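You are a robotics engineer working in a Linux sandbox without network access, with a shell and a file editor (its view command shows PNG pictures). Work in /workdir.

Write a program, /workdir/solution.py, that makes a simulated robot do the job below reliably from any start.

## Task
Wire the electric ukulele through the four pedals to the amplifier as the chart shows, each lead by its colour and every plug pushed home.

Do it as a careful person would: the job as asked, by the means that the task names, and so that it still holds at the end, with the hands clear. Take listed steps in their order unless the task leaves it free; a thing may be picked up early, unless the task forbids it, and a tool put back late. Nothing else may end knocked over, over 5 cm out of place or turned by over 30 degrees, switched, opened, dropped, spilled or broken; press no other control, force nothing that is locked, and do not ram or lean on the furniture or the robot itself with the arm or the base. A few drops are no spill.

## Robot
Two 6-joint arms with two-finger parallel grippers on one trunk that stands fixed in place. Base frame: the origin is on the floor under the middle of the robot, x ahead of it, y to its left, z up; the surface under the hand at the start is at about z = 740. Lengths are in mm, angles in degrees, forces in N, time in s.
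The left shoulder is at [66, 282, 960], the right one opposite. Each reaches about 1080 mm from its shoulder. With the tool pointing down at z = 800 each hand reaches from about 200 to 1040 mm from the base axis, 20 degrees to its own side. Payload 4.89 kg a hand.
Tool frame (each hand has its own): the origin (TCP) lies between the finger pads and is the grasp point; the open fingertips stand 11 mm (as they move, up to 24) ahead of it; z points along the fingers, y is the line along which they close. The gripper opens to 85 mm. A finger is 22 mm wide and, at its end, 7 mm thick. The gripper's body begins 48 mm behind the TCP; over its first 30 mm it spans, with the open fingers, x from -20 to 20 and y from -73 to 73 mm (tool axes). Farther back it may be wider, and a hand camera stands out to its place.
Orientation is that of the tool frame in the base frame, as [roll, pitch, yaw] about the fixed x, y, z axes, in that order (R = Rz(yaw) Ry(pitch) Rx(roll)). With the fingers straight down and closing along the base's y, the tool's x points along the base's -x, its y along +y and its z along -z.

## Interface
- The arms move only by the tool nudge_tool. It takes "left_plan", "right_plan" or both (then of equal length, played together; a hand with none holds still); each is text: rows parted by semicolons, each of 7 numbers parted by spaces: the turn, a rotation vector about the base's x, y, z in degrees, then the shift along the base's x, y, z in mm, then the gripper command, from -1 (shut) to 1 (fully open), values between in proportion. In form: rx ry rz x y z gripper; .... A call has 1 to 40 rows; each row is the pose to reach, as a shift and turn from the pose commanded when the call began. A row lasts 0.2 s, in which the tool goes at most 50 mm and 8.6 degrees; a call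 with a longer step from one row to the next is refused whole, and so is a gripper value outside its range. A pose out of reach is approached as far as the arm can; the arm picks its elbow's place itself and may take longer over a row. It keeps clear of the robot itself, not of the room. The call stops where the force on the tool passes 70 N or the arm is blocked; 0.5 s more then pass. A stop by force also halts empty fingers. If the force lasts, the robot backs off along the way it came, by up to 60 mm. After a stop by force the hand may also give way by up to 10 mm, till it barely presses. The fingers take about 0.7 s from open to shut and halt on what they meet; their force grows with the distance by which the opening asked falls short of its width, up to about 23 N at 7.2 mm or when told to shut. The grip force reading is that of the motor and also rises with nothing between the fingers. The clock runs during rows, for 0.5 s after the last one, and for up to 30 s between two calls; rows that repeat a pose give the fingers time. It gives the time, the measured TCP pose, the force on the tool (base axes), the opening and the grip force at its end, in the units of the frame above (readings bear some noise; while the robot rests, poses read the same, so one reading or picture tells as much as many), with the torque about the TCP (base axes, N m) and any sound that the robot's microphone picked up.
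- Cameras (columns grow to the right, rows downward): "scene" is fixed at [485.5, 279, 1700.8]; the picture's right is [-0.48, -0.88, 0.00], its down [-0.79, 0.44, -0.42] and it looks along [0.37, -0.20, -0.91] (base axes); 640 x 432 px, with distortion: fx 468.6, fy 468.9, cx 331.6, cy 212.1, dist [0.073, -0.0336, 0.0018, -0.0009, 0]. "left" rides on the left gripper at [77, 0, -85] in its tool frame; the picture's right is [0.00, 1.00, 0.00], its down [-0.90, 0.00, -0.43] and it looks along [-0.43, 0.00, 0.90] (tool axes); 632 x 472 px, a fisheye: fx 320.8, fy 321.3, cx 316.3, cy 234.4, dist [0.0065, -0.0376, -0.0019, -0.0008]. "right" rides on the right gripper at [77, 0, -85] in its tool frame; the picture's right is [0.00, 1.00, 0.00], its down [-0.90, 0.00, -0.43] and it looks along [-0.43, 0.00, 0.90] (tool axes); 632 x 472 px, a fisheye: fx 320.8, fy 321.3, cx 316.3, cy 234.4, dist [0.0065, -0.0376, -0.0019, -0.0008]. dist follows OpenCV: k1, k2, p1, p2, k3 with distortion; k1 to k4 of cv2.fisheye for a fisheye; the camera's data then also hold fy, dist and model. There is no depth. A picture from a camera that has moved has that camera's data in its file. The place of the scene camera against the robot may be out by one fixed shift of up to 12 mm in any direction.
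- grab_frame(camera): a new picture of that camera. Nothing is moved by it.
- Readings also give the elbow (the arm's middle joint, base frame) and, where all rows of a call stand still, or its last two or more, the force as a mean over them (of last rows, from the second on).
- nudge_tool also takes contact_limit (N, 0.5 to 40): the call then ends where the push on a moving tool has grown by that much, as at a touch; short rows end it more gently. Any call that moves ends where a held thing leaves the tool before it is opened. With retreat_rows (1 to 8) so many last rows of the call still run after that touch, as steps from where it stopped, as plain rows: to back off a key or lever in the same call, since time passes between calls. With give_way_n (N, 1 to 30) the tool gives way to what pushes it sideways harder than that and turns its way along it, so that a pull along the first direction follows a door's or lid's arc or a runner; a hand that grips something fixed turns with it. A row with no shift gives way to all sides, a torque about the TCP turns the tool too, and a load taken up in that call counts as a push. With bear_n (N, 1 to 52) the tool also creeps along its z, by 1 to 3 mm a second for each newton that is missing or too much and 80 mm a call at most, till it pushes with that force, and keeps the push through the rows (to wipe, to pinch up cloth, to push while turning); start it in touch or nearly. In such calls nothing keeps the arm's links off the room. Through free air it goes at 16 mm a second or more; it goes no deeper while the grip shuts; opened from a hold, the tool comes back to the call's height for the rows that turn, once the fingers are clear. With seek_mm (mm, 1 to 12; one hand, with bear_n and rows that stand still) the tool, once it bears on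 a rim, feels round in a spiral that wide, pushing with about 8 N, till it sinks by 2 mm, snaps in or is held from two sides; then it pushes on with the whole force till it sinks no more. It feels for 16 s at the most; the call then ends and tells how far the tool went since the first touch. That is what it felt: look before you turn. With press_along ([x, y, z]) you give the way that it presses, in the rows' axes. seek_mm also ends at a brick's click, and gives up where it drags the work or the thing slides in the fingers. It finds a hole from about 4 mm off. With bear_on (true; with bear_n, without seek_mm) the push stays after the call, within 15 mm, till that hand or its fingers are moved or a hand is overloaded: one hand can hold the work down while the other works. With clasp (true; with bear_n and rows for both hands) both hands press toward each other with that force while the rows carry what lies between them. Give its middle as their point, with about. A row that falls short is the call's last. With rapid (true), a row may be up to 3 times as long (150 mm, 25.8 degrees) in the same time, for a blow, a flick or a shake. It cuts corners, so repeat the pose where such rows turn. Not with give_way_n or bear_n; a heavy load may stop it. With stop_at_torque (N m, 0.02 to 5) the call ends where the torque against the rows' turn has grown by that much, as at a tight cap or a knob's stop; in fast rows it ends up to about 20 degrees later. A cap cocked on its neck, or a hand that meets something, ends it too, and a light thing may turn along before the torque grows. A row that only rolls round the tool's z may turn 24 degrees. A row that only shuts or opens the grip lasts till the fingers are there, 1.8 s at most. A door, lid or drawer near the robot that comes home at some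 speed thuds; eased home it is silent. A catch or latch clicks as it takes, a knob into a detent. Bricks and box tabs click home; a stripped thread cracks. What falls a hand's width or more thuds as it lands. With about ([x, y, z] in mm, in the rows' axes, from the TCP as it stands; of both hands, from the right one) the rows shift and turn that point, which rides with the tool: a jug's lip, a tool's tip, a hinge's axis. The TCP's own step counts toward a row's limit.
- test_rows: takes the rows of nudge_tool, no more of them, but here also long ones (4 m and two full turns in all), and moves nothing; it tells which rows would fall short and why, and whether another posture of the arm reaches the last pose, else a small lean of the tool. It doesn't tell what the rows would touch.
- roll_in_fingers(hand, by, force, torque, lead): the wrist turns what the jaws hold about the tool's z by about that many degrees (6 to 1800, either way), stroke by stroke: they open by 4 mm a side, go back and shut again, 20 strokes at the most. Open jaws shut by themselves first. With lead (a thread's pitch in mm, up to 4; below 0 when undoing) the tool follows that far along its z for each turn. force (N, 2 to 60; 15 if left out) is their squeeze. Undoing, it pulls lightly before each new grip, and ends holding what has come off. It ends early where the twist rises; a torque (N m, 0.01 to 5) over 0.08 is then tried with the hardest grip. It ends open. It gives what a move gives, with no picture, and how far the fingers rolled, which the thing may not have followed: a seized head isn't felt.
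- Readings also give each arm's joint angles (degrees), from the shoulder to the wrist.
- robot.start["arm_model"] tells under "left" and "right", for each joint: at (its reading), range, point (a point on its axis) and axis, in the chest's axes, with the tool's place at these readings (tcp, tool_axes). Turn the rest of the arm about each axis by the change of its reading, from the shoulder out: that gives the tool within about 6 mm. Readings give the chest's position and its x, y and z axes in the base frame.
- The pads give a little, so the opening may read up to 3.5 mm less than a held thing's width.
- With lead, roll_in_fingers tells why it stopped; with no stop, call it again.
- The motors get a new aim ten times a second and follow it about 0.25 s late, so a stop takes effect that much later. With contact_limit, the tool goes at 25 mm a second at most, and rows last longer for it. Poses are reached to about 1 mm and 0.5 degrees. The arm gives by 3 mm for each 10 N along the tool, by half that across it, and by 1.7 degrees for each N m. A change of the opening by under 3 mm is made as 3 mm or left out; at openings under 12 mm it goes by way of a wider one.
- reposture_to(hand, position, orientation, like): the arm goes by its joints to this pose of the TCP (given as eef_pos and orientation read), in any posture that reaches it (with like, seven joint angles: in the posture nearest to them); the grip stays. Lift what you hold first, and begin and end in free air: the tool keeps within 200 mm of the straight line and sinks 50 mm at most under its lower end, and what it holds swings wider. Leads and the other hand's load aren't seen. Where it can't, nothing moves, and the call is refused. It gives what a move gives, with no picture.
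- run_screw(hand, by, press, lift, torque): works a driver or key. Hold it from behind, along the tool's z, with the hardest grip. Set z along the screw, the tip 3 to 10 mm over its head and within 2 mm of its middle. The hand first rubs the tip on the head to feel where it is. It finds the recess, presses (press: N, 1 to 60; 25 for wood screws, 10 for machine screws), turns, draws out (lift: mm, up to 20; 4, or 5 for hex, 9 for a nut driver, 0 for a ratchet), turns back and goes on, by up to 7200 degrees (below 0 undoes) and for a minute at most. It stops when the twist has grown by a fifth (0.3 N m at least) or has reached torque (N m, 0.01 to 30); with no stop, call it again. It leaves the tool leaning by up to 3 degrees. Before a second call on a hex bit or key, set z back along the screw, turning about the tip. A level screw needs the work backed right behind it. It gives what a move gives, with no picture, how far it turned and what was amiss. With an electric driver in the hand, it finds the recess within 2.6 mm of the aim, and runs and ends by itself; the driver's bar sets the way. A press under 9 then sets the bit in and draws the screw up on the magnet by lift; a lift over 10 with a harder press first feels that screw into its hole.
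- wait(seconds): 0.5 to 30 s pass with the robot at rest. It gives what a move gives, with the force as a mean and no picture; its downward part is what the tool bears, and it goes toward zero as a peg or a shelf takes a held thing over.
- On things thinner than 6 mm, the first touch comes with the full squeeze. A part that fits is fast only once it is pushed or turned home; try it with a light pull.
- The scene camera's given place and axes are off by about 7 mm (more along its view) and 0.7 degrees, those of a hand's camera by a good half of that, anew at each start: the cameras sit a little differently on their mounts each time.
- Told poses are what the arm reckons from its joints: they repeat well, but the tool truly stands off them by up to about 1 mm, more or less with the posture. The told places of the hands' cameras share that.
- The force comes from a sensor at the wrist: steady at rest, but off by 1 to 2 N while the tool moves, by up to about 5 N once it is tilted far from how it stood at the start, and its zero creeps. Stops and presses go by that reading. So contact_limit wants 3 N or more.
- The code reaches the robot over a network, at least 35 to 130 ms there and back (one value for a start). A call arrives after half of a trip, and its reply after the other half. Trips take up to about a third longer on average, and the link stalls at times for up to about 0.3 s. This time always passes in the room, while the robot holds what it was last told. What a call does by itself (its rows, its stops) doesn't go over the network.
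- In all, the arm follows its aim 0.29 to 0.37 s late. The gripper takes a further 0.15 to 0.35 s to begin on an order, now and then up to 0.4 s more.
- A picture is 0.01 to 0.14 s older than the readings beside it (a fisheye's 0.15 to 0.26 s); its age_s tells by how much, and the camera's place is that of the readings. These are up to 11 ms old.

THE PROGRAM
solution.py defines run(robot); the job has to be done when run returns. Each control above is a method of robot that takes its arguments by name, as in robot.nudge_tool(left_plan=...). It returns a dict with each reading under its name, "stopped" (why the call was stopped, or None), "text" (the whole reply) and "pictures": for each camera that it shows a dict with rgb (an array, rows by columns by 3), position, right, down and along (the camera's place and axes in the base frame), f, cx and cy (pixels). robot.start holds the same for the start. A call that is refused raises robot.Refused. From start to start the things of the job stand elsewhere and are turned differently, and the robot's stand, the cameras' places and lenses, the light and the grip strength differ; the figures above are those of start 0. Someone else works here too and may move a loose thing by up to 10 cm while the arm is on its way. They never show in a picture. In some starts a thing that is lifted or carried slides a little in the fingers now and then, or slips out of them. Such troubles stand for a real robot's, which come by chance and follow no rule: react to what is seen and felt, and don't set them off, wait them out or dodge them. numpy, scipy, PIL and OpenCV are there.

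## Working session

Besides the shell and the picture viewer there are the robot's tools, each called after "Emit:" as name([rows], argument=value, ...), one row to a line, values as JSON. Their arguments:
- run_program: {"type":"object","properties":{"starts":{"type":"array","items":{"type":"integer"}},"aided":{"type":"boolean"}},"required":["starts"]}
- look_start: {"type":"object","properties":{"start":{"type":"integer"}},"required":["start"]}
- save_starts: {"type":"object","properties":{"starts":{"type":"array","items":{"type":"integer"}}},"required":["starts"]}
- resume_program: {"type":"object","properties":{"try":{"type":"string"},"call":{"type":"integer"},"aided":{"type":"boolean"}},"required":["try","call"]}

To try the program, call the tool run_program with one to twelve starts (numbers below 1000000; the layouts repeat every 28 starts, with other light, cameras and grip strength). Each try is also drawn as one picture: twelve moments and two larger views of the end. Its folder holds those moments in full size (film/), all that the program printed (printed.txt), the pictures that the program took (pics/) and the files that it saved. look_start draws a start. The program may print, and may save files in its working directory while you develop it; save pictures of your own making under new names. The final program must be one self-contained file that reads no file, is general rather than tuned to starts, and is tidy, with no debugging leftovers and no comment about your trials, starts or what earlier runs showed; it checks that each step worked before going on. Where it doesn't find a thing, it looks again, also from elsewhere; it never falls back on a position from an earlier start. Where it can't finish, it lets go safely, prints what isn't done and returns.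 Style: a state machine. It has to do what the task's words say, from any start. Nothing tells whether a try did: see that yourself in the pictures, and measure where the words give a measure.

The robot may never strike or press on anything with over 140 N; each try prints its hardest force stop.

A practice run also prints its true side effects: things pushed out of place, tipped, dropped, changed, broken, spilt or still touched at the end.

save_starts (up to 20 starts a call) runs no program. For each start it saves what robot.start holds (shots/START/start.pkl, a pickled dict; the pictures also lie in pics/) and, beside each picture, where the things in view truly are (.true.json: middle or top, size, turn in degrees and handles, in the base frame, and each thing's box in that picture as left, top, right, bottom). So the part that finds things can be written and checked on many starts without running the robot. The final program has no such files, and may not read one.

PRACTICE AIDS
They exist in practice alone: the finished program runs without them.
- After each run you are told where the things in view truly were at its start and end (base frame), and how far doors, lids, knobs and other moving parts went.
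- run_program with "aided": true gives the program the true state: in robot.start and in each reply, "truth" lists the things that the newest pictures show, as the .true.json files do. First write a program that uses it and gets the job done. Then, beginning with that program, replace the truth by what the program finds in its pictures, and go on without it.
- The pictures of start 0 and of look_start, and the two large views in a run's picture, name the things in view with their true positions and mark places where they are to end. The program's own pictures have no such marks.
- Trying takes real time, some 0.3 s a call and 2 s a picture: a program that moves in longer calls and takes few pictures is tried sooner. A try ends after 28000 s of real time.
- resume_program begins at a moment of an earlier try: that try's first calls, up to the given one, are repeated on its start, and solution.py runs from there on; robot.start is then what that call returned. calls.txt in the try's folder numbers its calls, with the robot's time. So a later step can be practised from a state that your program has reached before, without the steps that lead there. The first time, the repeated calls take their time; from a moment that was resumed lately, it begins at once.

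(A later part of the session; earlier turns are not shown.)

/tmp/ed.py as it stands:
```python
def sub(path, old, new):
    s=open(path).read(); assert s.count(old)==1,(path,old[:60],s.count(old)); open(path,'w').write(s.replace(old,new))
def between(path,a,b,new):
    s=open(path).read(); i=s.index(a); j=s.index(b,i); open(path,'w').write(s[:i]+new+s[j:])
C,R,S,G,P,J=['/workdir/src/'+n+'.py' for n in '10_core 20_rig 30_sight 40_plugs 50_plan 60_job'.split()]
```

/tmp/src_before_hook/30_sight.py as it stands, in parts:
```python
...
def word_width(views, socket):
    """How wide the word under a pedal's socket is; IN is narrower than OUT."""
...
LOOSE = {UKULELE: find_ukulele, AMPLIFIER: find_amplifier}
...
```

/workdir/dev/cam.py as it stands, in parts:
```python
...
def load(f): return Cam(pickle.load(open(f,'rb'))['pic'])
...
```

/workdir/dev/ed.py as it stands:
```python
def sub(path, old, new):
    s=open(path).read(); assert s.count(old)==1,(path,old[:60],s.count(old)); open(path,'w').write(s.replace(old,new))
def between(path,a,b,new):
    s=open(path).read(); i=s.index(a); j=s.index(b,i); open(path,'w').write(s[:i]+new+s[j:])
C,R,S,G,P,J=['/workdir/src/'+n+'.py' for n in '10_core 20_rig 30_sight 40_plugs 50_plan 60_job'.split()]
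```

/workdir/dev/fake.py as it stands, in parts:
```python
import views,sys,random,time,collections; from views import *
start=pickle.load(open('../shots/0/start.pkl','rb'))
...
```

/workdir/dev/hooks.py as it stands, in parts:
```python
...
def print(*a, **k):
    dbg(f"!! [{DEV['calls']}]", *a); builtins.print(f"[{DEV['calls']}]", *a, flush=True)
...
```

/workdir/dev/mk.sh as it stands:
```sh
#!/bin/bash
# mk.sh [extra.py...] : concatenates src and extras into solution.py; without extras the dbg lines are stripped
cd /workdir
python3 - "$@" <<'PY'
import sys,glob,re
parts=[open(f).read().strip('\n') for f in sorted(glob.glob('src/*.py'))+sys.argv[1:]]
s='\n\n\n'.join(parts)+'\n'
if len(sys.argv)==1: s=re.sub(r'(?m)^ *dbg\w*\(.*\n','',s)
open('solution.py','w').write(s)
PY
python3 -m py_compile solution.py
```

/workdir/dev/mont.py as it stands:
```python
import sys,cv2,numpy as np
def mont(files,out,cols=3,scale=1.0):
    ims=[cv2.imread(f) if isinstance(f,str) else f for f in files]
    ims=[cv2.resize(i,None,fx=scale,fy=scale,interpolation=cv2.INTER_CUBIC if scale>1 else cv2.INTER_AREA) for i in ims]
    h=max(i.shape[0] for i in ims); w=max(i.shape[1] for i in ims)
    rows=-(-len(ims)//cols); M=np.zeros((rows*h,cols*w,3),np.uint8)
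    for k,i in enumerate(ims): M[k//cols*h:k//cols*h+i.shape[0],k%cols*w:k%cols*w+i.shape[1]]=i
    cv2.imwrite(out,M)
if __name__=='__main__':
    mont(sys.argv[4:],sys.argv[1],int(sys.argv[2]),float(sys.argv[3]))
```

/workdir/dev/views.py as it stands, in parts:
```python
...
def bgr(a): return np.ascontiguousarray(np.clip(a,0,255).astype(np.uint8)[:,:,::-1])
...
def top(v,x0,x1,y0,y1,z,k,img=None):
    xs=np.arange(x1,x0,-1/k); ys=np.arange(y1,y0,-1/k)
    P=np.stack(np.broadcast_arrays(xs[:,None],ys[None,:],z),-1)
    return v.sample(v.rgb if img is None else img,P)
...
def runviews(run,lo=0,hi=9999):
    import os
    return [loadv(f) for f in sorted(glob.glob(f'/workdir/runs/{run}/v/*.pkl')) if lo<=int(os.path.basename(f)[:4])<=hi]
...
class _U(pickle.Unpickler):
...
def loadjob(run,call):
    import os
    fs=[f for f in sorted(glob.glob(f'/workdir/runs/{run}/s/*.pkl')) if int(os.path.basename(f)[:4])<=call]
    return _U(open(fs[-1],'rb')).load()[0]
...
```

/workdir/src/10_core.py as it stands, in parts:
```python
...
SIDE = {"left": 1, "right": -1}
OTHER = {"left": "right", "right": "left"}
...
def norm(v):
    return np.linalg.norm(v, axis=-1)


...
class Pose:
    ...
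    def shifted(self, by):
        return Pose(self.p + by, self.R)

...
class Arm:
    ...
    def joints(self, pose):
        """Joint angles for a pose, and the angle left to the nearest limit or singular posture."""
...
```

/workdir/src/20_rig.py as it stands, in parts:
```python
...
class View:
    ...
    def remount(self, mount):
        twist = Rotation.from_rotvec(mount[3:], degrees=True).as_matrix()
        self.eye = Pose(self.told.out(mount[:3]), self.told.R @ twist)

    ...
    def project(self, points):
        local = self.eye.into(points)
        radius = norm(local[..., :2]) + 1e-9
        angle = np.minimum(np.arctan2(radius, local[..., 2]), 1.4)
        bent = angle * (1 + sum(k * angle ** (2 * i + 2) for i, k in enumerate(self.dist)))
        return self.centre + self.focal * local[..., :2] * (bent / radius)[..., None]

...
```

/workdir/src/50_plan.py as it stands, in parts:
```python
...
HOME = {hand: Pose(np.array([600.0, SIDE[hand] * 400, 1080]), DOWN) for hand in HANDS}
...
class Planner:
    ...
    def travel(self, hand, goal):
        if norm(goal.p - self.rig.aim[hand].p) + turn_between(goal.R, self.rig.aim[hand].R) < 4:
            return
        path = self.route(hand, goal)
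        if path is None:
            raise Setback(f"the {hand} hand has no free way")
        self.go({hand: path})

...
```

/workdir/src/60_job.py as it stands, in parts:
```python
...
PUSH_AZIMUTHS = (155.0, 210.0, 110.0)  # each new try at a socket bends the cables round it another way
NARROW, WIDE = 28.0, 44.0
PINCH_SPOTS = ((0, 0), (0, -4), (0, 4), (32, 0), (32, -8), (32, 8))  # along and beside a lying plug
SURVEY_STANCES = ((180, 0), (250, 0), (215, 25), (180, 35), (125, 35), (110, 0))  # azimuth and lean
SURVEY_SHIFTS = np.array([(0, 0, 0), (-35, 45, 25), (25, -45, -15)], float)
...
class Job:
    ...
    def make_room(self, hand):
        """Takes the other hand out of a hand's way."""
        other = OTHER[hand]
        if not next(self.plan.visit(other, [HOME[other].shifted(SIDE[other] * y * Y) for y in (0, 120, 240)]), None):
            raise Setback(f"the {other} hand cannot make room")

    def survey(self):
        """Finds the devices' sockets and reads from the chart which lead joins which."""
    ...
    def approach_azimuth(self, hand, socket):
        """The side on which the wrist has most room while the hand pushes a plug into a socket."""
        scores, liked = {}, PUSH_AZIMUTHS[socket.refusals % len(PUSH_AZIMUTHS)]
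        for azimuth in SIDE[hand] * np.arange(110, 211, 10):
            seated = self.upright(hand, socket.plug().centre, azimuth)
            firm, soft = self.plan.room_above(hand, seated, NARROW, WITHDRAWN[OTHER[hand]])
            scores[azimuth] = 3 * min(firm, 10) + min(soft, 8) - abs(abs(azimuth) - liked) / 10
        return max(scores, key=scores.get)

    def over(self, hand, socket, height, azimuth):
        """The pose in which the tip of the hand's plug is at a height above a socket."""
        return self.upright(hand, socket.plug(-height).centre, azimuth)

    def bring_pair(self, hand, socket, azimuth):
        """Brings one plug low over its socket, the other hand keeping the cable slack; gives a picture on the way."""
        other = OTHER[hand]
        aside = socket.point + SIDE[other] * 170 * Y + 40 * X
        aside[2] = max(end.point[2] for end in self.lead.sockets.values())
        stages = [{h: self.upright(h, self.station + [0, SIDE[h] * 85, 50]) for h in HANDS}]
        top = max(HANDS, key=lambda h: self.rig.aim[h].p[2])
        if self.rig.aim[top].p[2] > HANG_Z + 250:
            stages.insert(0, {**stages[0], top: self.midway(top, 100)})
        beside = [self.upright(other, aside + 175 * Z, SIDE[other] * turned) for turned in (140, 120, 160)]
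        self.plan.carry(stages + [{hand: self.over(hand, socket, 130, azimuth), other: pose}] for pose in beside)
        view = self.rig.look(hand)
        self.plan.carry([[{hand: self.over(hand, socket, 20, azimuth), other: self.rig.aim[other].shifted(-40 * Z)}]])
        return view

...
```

```bash
cd /workdir; cat > /tmp/e1.py <<'EOF'
from ed import *
sub(J,'''            scores[azimuth] = 3 * min(firm, 10) + min(soft, 8) - abs(abs(azimuth) - liked) / 10
''','''            spare = self.rig.arms[hand].joints(self.over(hand, socket, HOVER, azimuth))[1]
            scores[azimuth] = 3 * min(firm, 10) + min(soft, 8) + 5 * min(spare, 4) - abs(abs(azimuth) - liked) / 10
''')
sub(J,'''{hand: self.over(hand, socket, 130, azimuth), other: pose}] for pose in beside)''','''{hand: self.over(hand, socket, HOVER, azimuth), other: pose}] for pose in beside)''')
sub(J,'''NARROW, WIDE = 28.0, 44.0
''','''NARROW, WIDE = 28.0, 44.0
HOVER = 130.0  # how high over its socket a plug arrives
''')
EOF
dev/py /tmp/e1.py
cat > /tmp/l.py <<'EOF'
from views import *
import re
seen={}
for f in sorted(glob.glob('/workdir/runs/0*/s/*_find.pkl')):
    run=f.split('/')[3]; n=int(run.split('start')[1])%28
    if n in seen: continue
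    try: j=views_U=_U(open(f,'rb')).load()[0]
    except Exception as e: continue
    seen[n]=(run,[ (l.colour,[s.point.round().astype(int)[:2].tolist() for s in l.sockets.values()]) for l in j.leads if l.colour in('red','white')])
for n in sorted(seen): print(n,seen[n])
EOF
sed -i 's/^from views import \*/from views import *; from views import _U/' /tmp/l.py; dev/py /tmp/l.py;  timeout 550 dev/py fake.py 0.2 18 v 2>&1 | grep -v "^touch insert" | head -130 | cut -c1-200
```

```text
0 ('017_start0', [('red', [[714, 442], [713, 333]]), ('white', [[713, -113], [757, -216]])])
1 ('018_start1', [('red', [[705, 436], [713, 333]]), ('white', [[713, -115], [750, -197]])])
2 ('018_start2', [('red', [[773, 330], [714, 233]]), ('white', [[713, -212], [726, -333]])])
6 ('017_start34', [('red', [[676, 236], [712, 132]]), ('white', [[715, -313], [763, -397]])])
8 ('018_start8', [('red', [[686, 229], [712, 132]]), ('white', [[714, -313], [706, -427]])])
10 ('017_start10', [('red', [[779, 344], [763, 233]]), ('white', [[765, -215], [796, -316]])])
11 ('017_start39', [('red', [[709, 296], [713, 183]]), ('white', [[714, -264], [741, -369]])])
15 ('017_start43', [('red', [[693, 402], [713, 284]]), ('white', [[711, -164], [714, -263]])])
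19 ('018_start19', [('red', [[690, 231], [712, 133]]), ('white', [[713, -313], [740, -432]])])
23 ('018_start23', [('red', [[761, 287], [713, 185]]), ('white', [[712, -264], [692, -361]])])
26 ('017_start26', [('red', [[699, 349], [714, 233]]), ('white', [[713, -213], [692, -332]])])
27 ('018_start27', [('red', [[723, 325], [714, 231]]), ('white', [[713, -212], [719, -319]])])
015_start0 449 13 12
015_start3 508 18 12
015_start10 665 15 30
015_start13 562 17 14
015_start26 469 11 12
-----
    ('insert', 'yellow', {'left': ([814.0, 1.0, 1002.0], True, True, False), 'right': ([859.0, 2.0, 1332.0], True, True, False)})
    ('insert', 'yellow', {'left': ([600.0, 400.0, 1080.0], False, np.False_, True), 'right': ([747.0, 53.0, 941.0], True, True, False)})
    ('unplug', 'red', {'left': ([600.0, 400.0, 1080.0], False, np.False_, False), 'right': ([600.0, -400.0, 1080.0], False, np.False_, True)})
    ('take', 'red', {'left': ([400.0, 400.0, 1080.0], False, np.False_, False), 'right': ([706.0, 285.0, 860.0], True, True, False)})
    ('take: the right hand cannot lift the lead',)
-----
    ('unplug', 'red', {'left': ([600.0, 400.0, 1080.0], False, np.False_, False), 'right': ([600.0, -400.0, 1080.0], False, np.False_, True)})
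    ('take', 'red', {'left': ([400.0, 400.0, 1080.0], False, np.False_, False), 'right': ([706.0, 285.0, 860.0], True, True, False)})
    ('take: the right hand cannot lift the lead',)
    ('take', 'red', {'left': ([600.0, 400.0, 1080.0], False, np.False_, False), 'right': ([706.0, 285.0, 860.0], True, True, False)})
    ('take: the right hand cannot lift the lead',)
-----
    ('take: the right hand cannot lift the lead',)
    ('take', 'red', {'left': ([600.0, 400.0, 1080.0], False, np.False_, False), 'right': ([706.0, 285.0, 860.0], True, True, False)})
    ('take: the right hand cannot lift the lead',)
    ('take', 'red', {'left': ([600.0, 400.0, 1080.0], False, np.False_, False), 'right': ([706.0, 285.0, 860.0], True, True, False)})
    ('take: the right hand cannot lift the lead',)
touch put_off -8
touch find -8
015_start43 619 22 17
015_start0 560 23 18
touch reseat 0
015_start3 495 9 13
015_start10 478 13 18
015_start13 551 18 15
touch take -3
touch take -3
touch take -3
015_start26 565 21 13
-----
    ('insert', 'red', {'left': ([687.0, 406.0, 856.0], True, True, False), 'right': ([600.0, -400.0, 1080.0], False, np.False_, True)})
    ('insert: the red plug does not find its socket',)
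    ('unplug', 'red', {'left': ([692.0, 403.0, 853.0], True, False, False), 'right': ([600.0, -400.0, 1080.0], False, np.False_, True)})
    ('take', 'red', {'left': ([400.0, 400.0, 1080.0], False, np.False_, False), 'right': ([706.0, 285.0, 860.0], True, True, False)})
    ('take: the right hand cannot lift the lead',)
-----
    ('unplug', 'red', {'left': ([692.0, 403.0, 853.0], True, False, False), 'right': ([600.0, -400.0, 1080.0], False, np.False_, True)})
    ('take', 'red', {'left': ([400.0, 400.0, 1080.0], False, np.False_, False), 'right': ([706.0, 285.0, 860.0], True, True, False)})
    ('take: the right hand cannot lift the lead',)
    ('take', 'red', {'left': ([600.0, 400.0, 1080.0], False, np.False_, False), 'right': ([706.0, 285.0, 860.0], True, True, False)})
    ('take: the right hand cannot lift the lead',)
-----
    ('take: the right hand cannot lift the lead',)
    ('take', 'red', {'left': ([600.0, 400.0, 1080.0], False, np.False_, False), 'right': ([706.0, 285.0, 860.0], True, True, False)})
    ('take: the right hand cannot lift the lead',)
    ('take', 'red', {'left': ([600.0, 400.0, 1080.0], False, np.False_, False), 'right': ([706.0, 285.0, 860.0], True, True, False)})
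    ('take: the right hand cannot lift the lead',)
touch finish -11
touch finish -11
touch finish -18
touch finish -18
015_start43 700 31 22
-----
    ('insert', 'red', {'left': ([708.0, 446.0, 856.0], True, True, False), 'right': ([600.0, -400.0, 1080.0], False, np.False_, True)})
    ('insert: the left hand has missed the red plug',)
    ('unplug', 'red', {'left': ([663.0, 472.0, 1000.0], False, np.False_, False), 'right': ([600.0, -400.0, 1080.0], False, np.False_, True)})
    ('take', 'red', {'left': ([400.0, 400.0, 1080.0], False, np.False_, False), 'right': ([705.0, 331.0, 861.0], True, True, False)})
    ('take: the right hand cannot lift the lead',)
-----
    ('unplug', 'red', {'left': ([663.0, 472.0, 1000.0], False, np.False_, False), 'right': ([600.0, -400.0, 1080.0], False, np.False_, True)})
    ('take', 'red', {'left': ([400.0, 400.0, 1080.0], False, np.False_, False), 'right': ([705.0, 331.0, 861.0], True, True, False)})
    ('take: the right hand cannot lift the lead',)
    ('take', 'red', {'left': ([600.0, 400.0, 1080.0], False, np.False_, False), 'right': ([705.0, 331.0, 861.0], True, True, False)})
    ('take: the right hand cannot lift the lead',)
-----
    ('take: the right hand cannot lift the lead',)
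    ('take', 'red', {'left': ([600.0, 400.0, 1080.0], False, np.False_, False), 'right': ([705.0, 331.0, 861.0], True, True, False)})
    ('take: the right hand cannot lift the lead',)
    ('take', 'red', {'left': ([600.0, 400.0, 1080.0], False, np.False_, False), 'right': ([705.0, 331.0, 861.0], True, True, False)})
    ('take: the right hand cannot lift the lead',)
touch put_off -14
touch find -5
015_start0 558 14 15
015_start3 335 9 9
015_start10 475 13 17
-----
    ('insert', 'red', {'left': ([747.0, 456.0, 942.0], True, True, False), 'right': ([600.0, -400.0, 1080.0], False, np.False_, True)})
    ('insert: the left hand has missed the red plug',)
    ('unplug', 'red', {'left': ([636.0, 424.0, 1000.0], False, np.False_, False), 'right': ([600.0, -400.0, 1080.0], False, np.False_, True)})
    ('take', 'red', {'left': ([400.0, 400.0, 1080.0], False, np.False_, False), 'right': ([705.0, 282.0, 861.0], True, True, False)})
    ('take: the right hand cannot lift the lead',)
-----
    ('unplug', 'red', {'left': ([636.0, 424.0, 1000.0], False, np.False_, False), 'right': ([600.0, -400.0, 1080.0], False, np.False_, True)})
    ('take', 'red', {'left': ([400.0, 400.0, 1080.0], False, np.False_, False), 'right': ([705.0, 282.0, 861.0], True, True, False)})
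    ('take: the right hand cannot lift the lead',)
    ('take', 'red', {'left': ([600.0, 400.0, 1080.0], False, np.False_, False), 'right': ([705.0, 282.0, 861.0], True, True, False)})
    ('take: the right hand cannot lift the lead',)
-----
    ('take: the right hand cannot lift the lead',)
    ('take', 'red', {'left': ([600.0, 400.0, 1080.0], False, np.False_, False), 'right': ([705.0, 282.0, 861.0], True, True, False)})
    ('take: the right hand cannot lift the lead',)
    ('take', 'red', {'left': ([600.0, 400.0, 1080.0], False, np.False_, False), 'right': ([705.0, 282.0, 861.0], True, True, False)})
    ('take: the right hand cannot lift the lead',)
touch put_off -5
touch find -5
-----
    ('insert', 'red', {'left': ([747.0, 456.0, 942.0], True, True, False), 'right': ([600.0, -400.0, 1080.0], False, np.False_, True)})
    ('insert: the red plug has slipped in the left hand',)
    ('unplug', 'red', {'left': ([636.0, 424.0, 1000.0], False, False, False), 'right': ([600.0, -400.0, 1080.0], False, np.False_, True)})
    ('take', 'red', {'left': ([400.0, 400.0, 1080.0], False, np.False_, False), 'right': ([705.0, 282.0, 861.0], True, True, False)})
    ('take: the right hand cannot lift the lead',)
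-----
    ('unplug', 'red', {'left': ([636.0, 424.0, 1000.0], False, False, False), 'right': ([600.0, -400.0, 1080.0], False, np.False_, True)})
    ('take', 'red', {'left': ([400.0, 400.0, 1080.0], False, np.False_, False), 'right': ([705.0, 282.0, 861.0], True, True, False)})
    ('take: the right hand cannot lift the lead',)
    ('take', 'red', {'left': ([600.0, 400.0, 1080.0], False, np.False_, False), 'right': ([705.0, 282.0, 861.0], True, True, False)})
    ('take: the right hand cannot lift the lead',)
-----
    ('take: the right hand cannot lift the lead',)
    ('take', 'red', {'left': ([600.0, 400.0, 1080.0], False, np.False_, False), 'right': ([705.0, 282.0, 861.0], True, True, False)})
    ('take: the right hand cannot lift the lead',)
    ('take', 'red', {'left': ([600.0, 400.0, 1080.0], False, np.False_, False), 'right': ([705.0, 282.0, 861.0], True, True, False)})
    ('take: the right hand cannot lift the lead',)
touch put_off -5
touch find -5
015_start13 655 25 21
touch reseat -1
touch reseat 0
015_start26 547 11 18
015_start43 509 20 13
16 All leads are wiC.
2 Not done: these leads are not home at both ends: C
139 dangle
9 dangle: * the tool
```

```bash
cd /workdir; cat > /tmp/e1.py <<'EOF'
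from ed import *
between(J,'    def make_room(self','    def survey(self','''    def make_room(self, hand):
        """Takes the other hand home, or farther out where a hand has reached across."""
        other = OTHER[hand]
        across = max(SIDE[other] * self.rig.aim[hand].p[1] - 80, 0)
        self.plan.travel(other, HOME[other].shifted(SIDE[other] * across * Y))

''')
EOF
dev/py /tmp/e1.py; (timeout 570 dev/py fake.py 0.2 '[*range(0,24)]' v > /tmp/f1.txt 2>&1 &  timeout 570 dev/py fake.py 0.15 '[*range(30,60)]' v > /tmp/f2.txt 2>&1; wait); cat /tmp/f1.txt /tmp/f2.txt | grep -v "^touch insert" | cut -c1-190 | head -190
```

```text
015_start0 449 13 11
015_start3 508 18 12
015_start10 666 15 30
015_start13 562 17 12
015_start26 469 11 11
015_start43 795 28 37
015_start0 560 23 18
touch reseat 0
015_start3 495 9 13
015_start10 478 13 17
015_start13 551 18 13
touch take -3
touch take -3
touch take -3
015_start26 565 21 12
015_start43 739 28 21
015_start0 424 12 10
015_start3 335 9 9
015_start10 475 13 16
015_start13 555 13 15
touch reseat -1
touch reseat 0
015_start26 547 11 17
015_start43 509 20 13
015_start0 523 17 13
015_start3 484 15 19
015_start10 539 19 33
015_start13 764 21 19
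015_start26 353 8 7
015_start43 374 7 9
22 All leads are wiC.
2 Not done: these leads are not home at both ends: C
181 dangle
12 dangle: * the tool
244 find
2 find: no C plug is seen where a hand can take it
24 finish
407 insert
53 insert: * the tool
1 insert: loose unseen
1 insert: something keeps the C plug from going home
27 insert: the * hand has missed the C plug
14 insert: the C plug does not find its socket
10 insert: the C plug has slipped in the * hand
9 insert: the socket for the C plug is no longer where it was
42 inspect
242 pick_up
19 pick_up: * the tool
18 pick_up: no C plug is seen where a hand can take it
15 pick_up: the * hand could not lift the C plug
47 pick_up: the * hand has missed the C plug
28 put_off
9 reseat
533 take
6 take: * the tool
4 take: hang unseen
23 take: the * hand cannot get to the hanging C plug
3 take: the * hand could not lift the C plug
106 take: the * hand has missed the C plug
59 touch insert
3 touch reseat
3 touch take
45 unplug
9 unplug: the * hand has missed the C plug
Counter({'dangle': 356, 'unplug': 287, 'insert': 266, 'put_off': 179})
Counter({"('azimuth', np.int64(140))": 224, "('azimuth', np.int64(-140))": 204, "('azimuth', np.int64(120))": 18, "('azimuth', np.int64(-120))": 14, "('CAUGHT', 'right')": 10, "('CAUGHT', 'l
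015_start0 483 12 13
015_start3 335 4 9
015_start10 652 17 17
015_start13 341 7 22
015_start26 320 5 9
015_start43 563 17 14
015_start0 361 10 8
touch reseat 0
touch reseat 0
touch reseat 0
touch reseat 0
015_start3 333 5 8
015_start10 380 7 12
015_start13 306 4 8
015_start26 464 16 29
015_start43 378 4 9
015_start0 337 3 10
015_start3 419 13 13
015_start10 415 11 12
015_start13 401 10 10
015_start26 457 6 10
015_start43 540 9 13
015_start0 565 13 22
015_start3 311 6 8
015_start10 367 12 16
015_start13 404 10 11
015_start26 407 9 14
015_start43 360 9 11
015_start0 408 7 9
015_start3 362 9 10
015_start10 411 11 12
015_start13 582 19 13
015_start26 363 10 9
touch reseat 0
touch reseat 0
touch reseat 0
touch reseat 0
015_start43 402 9 9
27 All leads are wiC.
3 Not done: these leads are not home at both ends: C
201 dangle
13 dangle: * the tool
220 find
30 finish
458 insert
65 insert: * the tool
12 insert: the * hand has missed the C plug
13 insert: the C plug does not find its socket
6 insert: the C plug has slipped in the * hand
13 insert: the socket for the C plug is no longer where it was
49 inspect
220 pick_up
7 pick_up: * the tool
19 pick_up: no C plug is seen where a hand can take it
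7 pick_up: the * hand could not lift the C plug
21 pick_up: the * hand has missed the C plug
15 put_off
8 reseat
533 take
4 take: * the tool
3 take: hang unseen
13 take: the * hand cannot get to the hanging C plug
4 take: the * hand could not lift the C plug
79 take: the * hand has missed the C plug
50 touch insert
8 touch reseat
43 unplug
1 unplug: * the tool
3 unplug: the * hand has missed the C plug
1 unplug: the C plug does not come out
Counter({'dangle': 343, 'insert': 262, 'unplug': 212, 'put_off': 173})
Counter({"('azimuth', np.int64(-140))": 236, "('azimuth', np.int64(140))": 205, "('azimuth', np.int64(-120))": 14, "('azimuth', np.int64(160))": 11, "('azimuth', np.int64(120))": 10, "('azim
```

```bash
cd /workdir; dev/mk.sh dev/hooks.py; df -h /workdir | tail -1; du -sh runs
```

```text
/dev/vda        252G  8.6G   73G  11% /
7.0G	runs
```

Emit:
run_program(starts=[124,125,128,130,133,134,136,143], aided=false)

```text
start 124: the program ran to its end; ended at 900 s after 370 calls; force stops 0; side effects: none; picture: runs/027_start124/film.png
truly, at the start (base frame, mm): red lead middle [974.0, -86.0, 743.0]; red plug middle [875.0, -50.0, 747.0], turned -96.0 degrees; red plug middle [870.0, -100.0, 747.0], turned -96.0 degrees; yellow lead middle [947.0, 191.0, 743.0]; yellow plug middle [858.0, 266.0, 747.0], turned -119.0 degrees; yellow plug middle [832.0, 222.0, 747.0], turned -112.0 degrees; green lead middle [955.0, -200.0, 744.0]; green plug middle [853.0, -178.0, 747.0], turned -102.0 degrees; green plug middle [842.0, -227.0, 747.0], turned -102.0 degrees; blue lead middle [921.0, 110.0, 743.0]; blue plug middle [805.0, 126.0, 747.0], turned -81.0 degrees; blue plug middle [807.0, 76.0, 747.0], turned -86.0 degrees; white lead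 middle [927.0, 10.0, 743.0]; white plug middle [812.0, 35.0, 747.0], turned -90.0 degrees; white plug middle [812.0, -15.0, 747.0], turned -90.0 degrees; practice amplifier middle [681.0, -368.0, 795.0], turned -90.0 degrees
truly, at the end (base frame, mm): red lead middle [669.0, 297.0, 879.0]; red plug middle [689.0, 348.0, 782.0], turned -74.0 degrees; red plug middle [713.0, 233.0, 796.0], turned 136.0 degrees; yellow lead middle [740.0, 84.0, 878.0]; yellow plug middle [713.0, -27.0, 796.0], turned -130.0 degrees; yellow plug middle [713.0, 177.0, 796.0], turned 67.0 degrees; green lead middle [698.0, 22.0, 897.0]; green plug middle [713.0, 103.0, 796.0], turned -38.0 degrees; green plug middle [713.0, -83.0, 796.0], turned 147.0 degrees; blue lead middle [670.0, -54.0, 846.0]; blue plug middle [713.0, 47.0, 796.0], turned 22.0 degrees; blue plug middle [713.0, -157.0, 796.0], turned -158.0 degrees; white lead middle [678.0, -258.0, 915.0]; white plug middle [713.0, -213.0, 796.0], turned 24.0 degrees; white plug middle [714.0, -334.0, 844.0], turned -127.0 degrees; practice amplifier middle [681.0, -368.0, 795.0], turned -90.0 degrees
[370] All leads are wired.
[370] END time 900.0 real 1074

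start 125: the program ran to its end; ended at 956 s after 380 calls; force stops 0; side effects: none; picture: runs/027_start125/film.png
truly, at the start (base frame, mm): red lead middle [932.0, -52.0, 744.0]; red plug middle [816.0, -23.0, 747.0], turned -92.0 degrees; red plug middle [817.0, -72.0, 747.0], turned -90.0 degrees; yellow lead middle [962.0, 319.0, 743.0]; yellow plug middle [846.0, 303.0, 747.0], turned -70.0 degrees; yellow plug middle [863.0, 256.0, 747.0], turned -70.0 degrees; green lead middle [940.0, -113.0, 744.0]; green plug middle [824.0, -120.0, 747.0], turned -77.0 degrees; green plug middle [835.0, -170.0, 747.0], turned -73.0 degrees; blue lead middle [939.0, 195.0, 743.0]; blue plug middle [822.0, 186.0, 747.0], turned -73.0 degrees; blue plug middle [836.0, 138.0, 747.0], turned -73.0 degrees; white lead middle [934.0, 29.0, 743.0]; white plug middle [827.0, 79.0, 747.0], turned -103.0 degrees; white plug middle [816.0, 30.0, 747.0], turned -103.0 degrees; practice amplifier middle [688.0, -313.0, 795.0], turned -97.0 degrees
truly, at the end (base frame, mm): red lead middle [649.0, 313.0, 865.0]; red plug middle [680.0, 398.0, 782.0], turned -58.0 degrees; red plug middle [713.0, 227.0, 796.0], turned 162.0 degrees; yellow lead middle [735.0, 155.0, 857.0]; yellow plug middle [713.0, 23.0, 796.0], turned -131.0 degrees; yellow plug middle [713.0, 283.0, 796.0], turned 7.0 degrees; green lead middle [690.0, 68.0, 889.0]; green plug middle [713.0, 153.0, 796.0], turned -27.0 degrees; green plug middle [713.0, -33.0, 796.0], turned 105.0 degrees; blue lead middle [671.0, -4.0, 842.0]; blue plug middle [713.0, 97.0, 796.0], turned 23.0 degrees; blue plug middle [713.0, -107.0, 796.0], turned -167.0 degrees; white lead middle [684.0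, -211.0, 916.0]; white plug middle [713.0, -163.0, 796.0], turned 24.0 degrees; white plug middle [725.0, -283.0, 844.0], turned -128.0 degrees; practice amplifier middle [688.0, -313.0, 795.0], turned -97.0 degrees
[380] All leads are wired.
[380] END time 955.5 real 1112

start 128: the program ran to its end; ended at 932 s after 375 calls; force stops 0; side effects: none; picture: runs/027_start128/film.png
truly, at the start (base frame, mm): red lead middle [936.0, -161.0, 743.0]; red plug middle [819.0, -169.0, 747.0], turned -74.0 degrees; red plug middle [833.0, -217.0, 747.0], turned -74.0 degrees; yellow lead middle [997.0, 103.0, 743.0]; yellow plug middle [884.0, 136.0, 747.0], turned -97.0 degrees; yellow plug middle [880.0, 87.0, 747.0], turned -92.0 degrees; green lead middle [996.0, -291.0, 743.0]; green plug middle [881.0, -264.0, 747.0], turned -91.0 degrees; green plug middle [880.0, -314.0, 747.0], turned -91.0 degrees; blue lead middle [933.0, 40.0, 743.0]; blue plug middle [816.0, 34.0, 747.0], turned -75.0 degrees; blue plug middle [829.0, -14.0, 747.0], turned -75.0 degrees; white lead middle [943.0, -64.0, 743.0]; white plug middle [825.0, -70.0, 747.0], turned -75.0 degrees; white plug middle [838.0, -118.0, 747.0], turned -75.0 degrees; practice amplifier middle [691.0, -447.0, 795.0], turned -83.0 degrees
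truly, at the end (base frame, mm): red lead middle [676.0, 192.0, 894.0]; red plug middle [689.0, 247.0, 782.0], turned -40.0 degrees; red plug middle [713.0, 133.0, 796.0], turned 145.0 degrees; yellow lead middle [675.0, -28.0, 855.0]; yellow plug middle [713.0, 77.0, 796.0], turned 60.0 degrees; yellow plug middle [713.0, -127.0, 796.0], turned -131.0 degrees; green lead middle [689.0, -84.0, 891.0]; green plug middle [713.0, 3.0, 796.0], turned -19.0 degrees; green plug middle [713.0, -183.0, 796.0], turned 124.0 degrees; blue lead middle [671.0, -153.0, 844.0]; blue plug middle [713.0, -53.0, 796.0], turned 15.0 degrees; blue plug middle [713.0, -257.0, 796.0], turned -161.0 degrees; white lead middle [696.0, -335.0, 921.0]; white plug middle [713.0, -313.0, 796.0], turned -57.0 degrees; white plug middle [720.0, -409.0, 844.0], turned 162.0 degrees; practice amplifier middle [691.0, -447.0, 795.0], turned -83.0 degrees
[375] All leads are wired.
[375] END time 931.8 real 1170

start 130: the program ran to its end; ended at 962 s after 387 calls; force stops 0; side effects: none; picture: runs/027_start130/film.png
truly, at the start (base frame, mm): red lead middle [924.0, -123.0, 743.0]; red plug middle [816.0, -73.0, 747.0], turned -103.0 degrees; red plug middle [807.0, -123.0, 747.0], turned -102.0 degrees; yellow lead middle [913.0, 227.0, 743.0]; yellow plug middle [795.0, 225.0, 747.0], turned -76.0 degrees; yellow plug middle [807.0, 176.0, 747.0], turned -76.0 degrees; green lead middle [972.0, -184.0, 745.0]; green plug middle [854.0, -175.0, 747.0], turned -86.0 degrees; green plug middle [861.0, -221.0, 747.0], turned -83.0 degrees; blue lead middle [948.0, 117.0, 743.0]; blue plug middle [831.0, 127.0, 747.0], turned -83.0 degrees; blue plug middle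 [837.0, 77.0, 747.0], turned -83.0 degrees; white lead middle [922.0, 8.0, 743.0]; white plug middle [806.0, 26.0, 747.0], turned -87.0 degrees; white plug middle [809.0, -24.0, 747.0], turned -87.0 degrees; electric ukulele middle [919.0, 413.0, 763.0], turned -175.0 degrees
truly, at the end (base frame, mm): red lead middle [691.0, 291.0, 897.0]; red plug middle [709.0, 343.0, 782.0], turned -41.0 degrees; red plug middle [713.0, 233.0, 796.0], turned 146.0 degrees; yellow lead middle [739.0, 83.0, 878.0]; yellow plug middle [713.0, -27.0, 796.0], turned -130.0 degrees; yellow plug middle [713.0, 177.0, 796.0], turned 68.0 degrees; green lead middle [754.0, 5.0, 876.0]; green plug middle [713.0, -83.0, 796.0], turned 113.0 degrees; green plug middle [713.0, 103.0, 796.0], turned -20.0 degrees; blue lead middle [671.0, -54.0, 844.0]; blue plug middle [713.0, 47.0, 796.0], turned 14.0 degrees; blue plug middle [713.0, -157.0, 796.0], turned -160.0 degrees; white lead middle [704.0, -252.0, 920.0]; white plug middle [713.0, -213.0, 796.0], turned 31.0 degrees; white plug middle [765.0, -303.0, 844.0], turned -139.0 degrees; practice amplifier middle [739.0, -342.0, 795.0], turned -80.0 degrees
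[387] All leads are wired.
[387] END time 962.2 real 1174

start 133: the program ran to its end; ended at 965 s after 375 calls; force stops 0; side effects: none; picture: runs/027_start133/film.png
truly, at the start (base frame, mm): red lead middle [961.0, -69.0, 743.0]; red plug middle [843.0, -66.0, 747.0], turned -79.0 degrees; red plug middle [852.0, -115.0, 747.0], turned -79.0 degrees; yellow lead middle [969.0, 238.0, 743.0]; yellow plug middle [851.0, 247.0, 747.0], turned -82.0 degrees; yellow plug middle [859.0, 197.0, 747.0], turned -82.0 degrees; green lead middle [922.0, -222.0, 743.0]; green plug middle [813.0, -176.0, 747.0], turned -101.0 degrees; green plug middle [804.0, -225.0, 747.0], turned -101.0 degrees; blue lead middle [971.0, 82.0, 744.0]; blue plug middle [866.0, 138.0, 747.0], turned -106.0 degrees; blue plug middle [853.0, 88.0, 747.0], turned -104.0 degrees; white lead middle [926.0, 47.0, 743.0]; white plug middle [807.0, 31.0, 747.0], turned -70.0 degrees; white plug middle [828.0, -15.0, 747.0], turned -75.0 degrees; practice amplifier middle [722.0, -350.0, 795.0], turned -100.0 degrees
truly, at the end (base frame, mm): red lead middle [671.0, 286.0, 896.0]; red plug middle [672.0, 341.0, 782.0], turned -57.0 degrees; red plug middle [713.0, 233.0, 796.0], turned 162.0 degrees; yellow lead middle [738.0, 83.0, 880.0]; yellow plug middle [713.0, -27.0, 796.0], turned -134.0 degrees; yellow plug middle [713.0, 177.0, 796.0], turned 70.0 degrees; green lead middle [687.0, 15.0, 889.0]; green plug middle [713.0, 103.0, 796.0], turned -2.0 degrees; green plug middle [713.0, -83.0, 796.0], turned 129.0 degrees; blue lead middle [675.0, -53.0, 836.0]; blue plug middle [713.0, 47.0, 796.0], turned 36.0 degrees; blue plug middle [713.0, -157.0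, 796.0], turned -179.0 degrees; white lead middle [711.0, -255.0, 923.0]; white plug middle [713.0, -213.0, 796.0], turned 18.0 degrees; white plug middle [760.0, -322.0, 844.0], turned -122.0 degrees; practice amplifier middle [722.0, -350.0, 795.0], turned -100.0 degrees
[375] All leads are wired.
[375] END time 964.7 real 1134

start 134: the program ran to its end; ended at 936 s after 375 calls; force stops 0; side effects: none; picture: runs/027_start134/film.png
truly, at the start (base frame, mm): red lead middle [938.0, -190.0, 743.0]; red plug middle [826.0, -150.0, 747.0], turned -97.0 degrees; red plug middle [820.0, -200.0, 747.0], turned -97.0 degrees; yellow lead middle [954.0, 108.0, 743.0]; yellow plug middle [840.0, 142.0, 747.0], turned -96.0 degrees; yellow plug middle [840.0, 93.0, 747.0], turned -94.0 degrees; green lead middle [950.0, -322.0, 743.0]; green plug middle [857.0, -249.0, 747.0], turned -116.0 degrees; green plug middle [835.0, -294.0, 747.0], turned -116.0 degrees; blue lead middle [975.0, 31.0, 743.0]; blue plug middle [861.0, 46.0, 747.0], turned -82.0 degrees; blue plug middle [862.0, -16.0, 747.0], turned -78.0 degrees; white lead middle [927.0, -90.0, 743.0]; white plug middle [812.0, -65.0, 747.0], turned -90.0 degrees; white plug middle [812.0, -115.0, 747.0], turned -90.0 degrees; practice amplifier middle [659.0, -444.0, 795.0], turned -95.0 degrees
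truly, at the end (base frame, mm): red lead middle [663.0, 186.0, 891.0]; red plug middle [672.0, 244.0, 782.0], turned -41.0 degrees; red plug middle [713.0, 133.0, 796.0], turned 148.0 degrees; yellow lead middle [676.0, -29.0, 854.0]; yellow plug middle [713.0, 77.0, 796.0], turned 59.0 degrees; yellow plug middle [713.0, -127.0, 796.0], turned -136.0 degrees; green lead middle [683.0, -82.0, 883.0]; green plug middle [713.0, 3.0, 796.0], turned 0.0 degrees; green plug middle [713.0, -183.0, 796.0], turned 104.0 degrees; blue lead middle [676.0, -154.0, 840.0]; blue plug middle [713.0, -53.0, 796.0], turned 32.0 degrees; blue plug middle [713.0, -257.0, 796.0], turned -171.0 degrees; white lead middle [674.0, -335.0, 913.0]; white plug middle [713.0, -313.0, 796.0], turned -57.0 degrees; white plug middle [695.0, -414.0, 844.0], turned 162.0 degrees; practice amplifier middle [659.0, -444.0, 795.0], turned -95.0 degrees
[375] All leads are wired.
[375] END time 936.4 real 1139

start 136: the program ran to its end; ended at 979 s after 381 calls; force stops 0; side effects: none; picture: runs/027_start136/film.png
truly, at the start (base frame, mm): red lead middle [929.0, -220.0, 743.0]; red plug middle [820.0, -180.0, 747.0], turned -101.0 degrees; red plug middle [810.0, -229.0, 747.0], turned -101.0 degrees; yellow lead middle [968.0, 87.0, 743.0]; yellow plug middle [856.0, 125.0, 747.0], turned -96.0 degrees; yellow plug middle [851.0, 75.0, 747.0], turned -96.0 degrees; green lead middle [1014.0, -299.0, 743.0]; green plug middle [908.0, -249.0, 747.0], turned -103.0 degrees; green plug middle [896.0, -297.0, 747.0], turned -103.0 degrees; blue lead middle [936.0, -7.0, 743.0]; blue plug middle [824.0, 28.0, 747.0], turned -95.0 degrees; blue plug middle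 [820.0, -22.0, 747.0], turned -95.0 degrees; white lead middle [926.0, -117.0, 743.0]; white plug middle [819.0, -69.0, 747.0], turned -102.0 degrees; white plug middle [808.0, -118.0, 747.0], turned -102.0 degrees; practice amplifier middle [684.0, -477.0, 795.0], turned -61.0 degrees
truly, at the end (base frame, mm): red lead middle [706.0, 196.0, 897.0]; red plug middle [729.0, 249.0, 782.0], turned -49.0 degrees; red plug middle [713.0, 133.0, 796.0], turned 152.0 degrees; yellow lead middle [676.0, -29.0, 851.0]; yellow plug middle [713.0, 77.0, 796.0], turned 68.0 degrees; yellow plug middle [713.0, -127.0, 796.0], turned -139.0 degrees; green lead middle [687.0, -83.0, 888.0]; green plug middle [713.0, 3.0, 796.0], turned -10.0 degrees; green plug middle [713.0, -183.0, 796.0], turned 115.0 degrees; blue lead middle [672.0, -153.0, 841.0]; blue plug middle [713.0, -53.0, 796.0], turned 26.0 degrees; blue plug middle [713.0, -257.0, 796.0], turned -170.0 degrees; white lead middle [679.0, -346.0, 916.0]; white plug middle [713.0, -313.0, 796.0], turned -53.0 degrees; white plug middle [697.0, -431.0, 844.0], turned 158.0 degrees; practice amplifier middle [684.0, -477.0, 795.0], turned -61.0 degrees
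[381] All leads are wired.
[381] END time 978.8 real 1189

start 143: the program ran to its end; ended at 942 s after 382 calls; force stops 0; side effects: none; picture: runs/027_start143/film.png
truly, at the start (base frame, mm): red lead middle [974.0, 7.0, 743.0]; red plug middle [866.0, 40.0, 747.0], turned -98.0 degrees; red plug middle [858.0, -10.0, 747.0], turned -98.0 degrees; yellow lead middle [945.0, 390.0, 743.0]; yellow plug middle [832.0, 360.0, 747.0], turned -63.0 degrees; yellow plug middle [855.0, 315.0, 747.0], turned -63.0 degrees; green lead middle [977.0, -111.0, 743.0]; green plug middle [869.0, -62.0, 747.0], turned -102.0 degrees; green plug middle [859.0, -112.0, 747.0], turned -102.0 degrees; blue lead middle [937.0, 230.0, 743.0]; blue plug middle [820.0, 239.0, 747.0], turned -82.0 degrees; blue plug middle [827.0, 190.0, 747.0], turned -82.0 degrees; white lead middle [937.0, 116.0, 743.0]; white plug middle [823.0, 145.0, 747.0], turned -92.0 degrees; white plug middle [821.0, 95.0, 747.0], turned -92.0 degrees; practice amplifier middle [691.0, -248.0, 795.0], turned -86.0 degrees
truly, at the end (base frame, mm): red lead middle [684.0, 382.0, 893.0]; red plug middle [709.0, 437.0, 782.0], turned 31.0 degrees; red plug middle [713.0, 333.0, 796.0], turned -127.0 degrees; yellow lead middle [740.0, 183.0, 878.0]; yellow plug middle [713.0, 73.0, 796.0], turned -128.0 degrees; yellow plug middle [713.0, 277.0, 796.0], turned 65.0 degrees; green lead middle [688.0, 116.0, 889.0]; green plug middle [713.0, 203.0, 796.0], turned -12.0 degrees; green plug middle [713.0, 17.0, 796.0], turned 115.0 degrees; blue lead middle [671.0, 46.0, 842.0]; blue plug middle [713.0, 147.0, 796.0], turned 22.0 degrees; blue plug middle [713.0, -57.0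, 796.0], turned -166.0 degrees; white lead middle [685.0, -145.0, 919.0]; white plug middle [713.0, -113.0, 796.0], turned 28.0 degrees; white plug middle [721.0, -212.0, 844.0], turned -130.0 degrees; practice amplifier middle [691.0, -248.0, 795.0], turned -86.0 degrees
[382] All leads are wired.
[382] END time 941.8 real 1138
```

```bash
cd /workdir; cat > /tmp/w.py <<'EOF'
from views import *
run=sys.argv[1] if (sys:=__import__('sys')) else 0
j=loadjob(run,45); V=[v for v in runviews(run,0,40) if v.state=='survey']
for v in V: v.remount(j.rig.mount[v.hand])
print([v.call for v in V])
ims=[]
for l in j.leads:
    for s in l.sockets.values():
        if s.device in LOOSE: continue
        W=[v for v in V if v.call not in (5,10) and v.call<36]
        view = min(W, key=lambda view: norm(view.project(s.point) - view.centre + [0, 60]))
        print(l.colour,s.device,s.point.round(),word_width(W,s.point),view.call)
        im=bgr(top(view,s.point[0]-40,s.point[0]+20,s.point[1]-30,s.point[1]+30,s.point[2],6)*1.1); cv2.rectangle(im,(13*6,33*6),(47*6,42*6),(255,0,255),1); cv2.rectangle(im,(28*6,9*6),(32*6,13*6),(255,0,255),1); ims.append(im)
mont(ims,'/tmp/a.png',4,1.0)
EOF
dev/py /tmp/w.py 027_start125
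```

```text
[3, 5, 8, 10, 12, 14, 16, 18, 20, 22, 25, 27, 29, 31, 33, 35, 37, 39]
red white [714. 227. 791.] 27.5 3
yellow white [714. 283. 791.] 34.0 20
yellow orange [713.  23. 791.] 13.0 20
green purple [714. 153. 791.] 14.0 33
green orange [713. -33. 791.] 28.0 16
blue purple [713.  97. 791.] 28.0 33
blue teal [ 713. -107.  791.] 13.5 8
white teal [ 713. -162.  792.] 27.5 8
```

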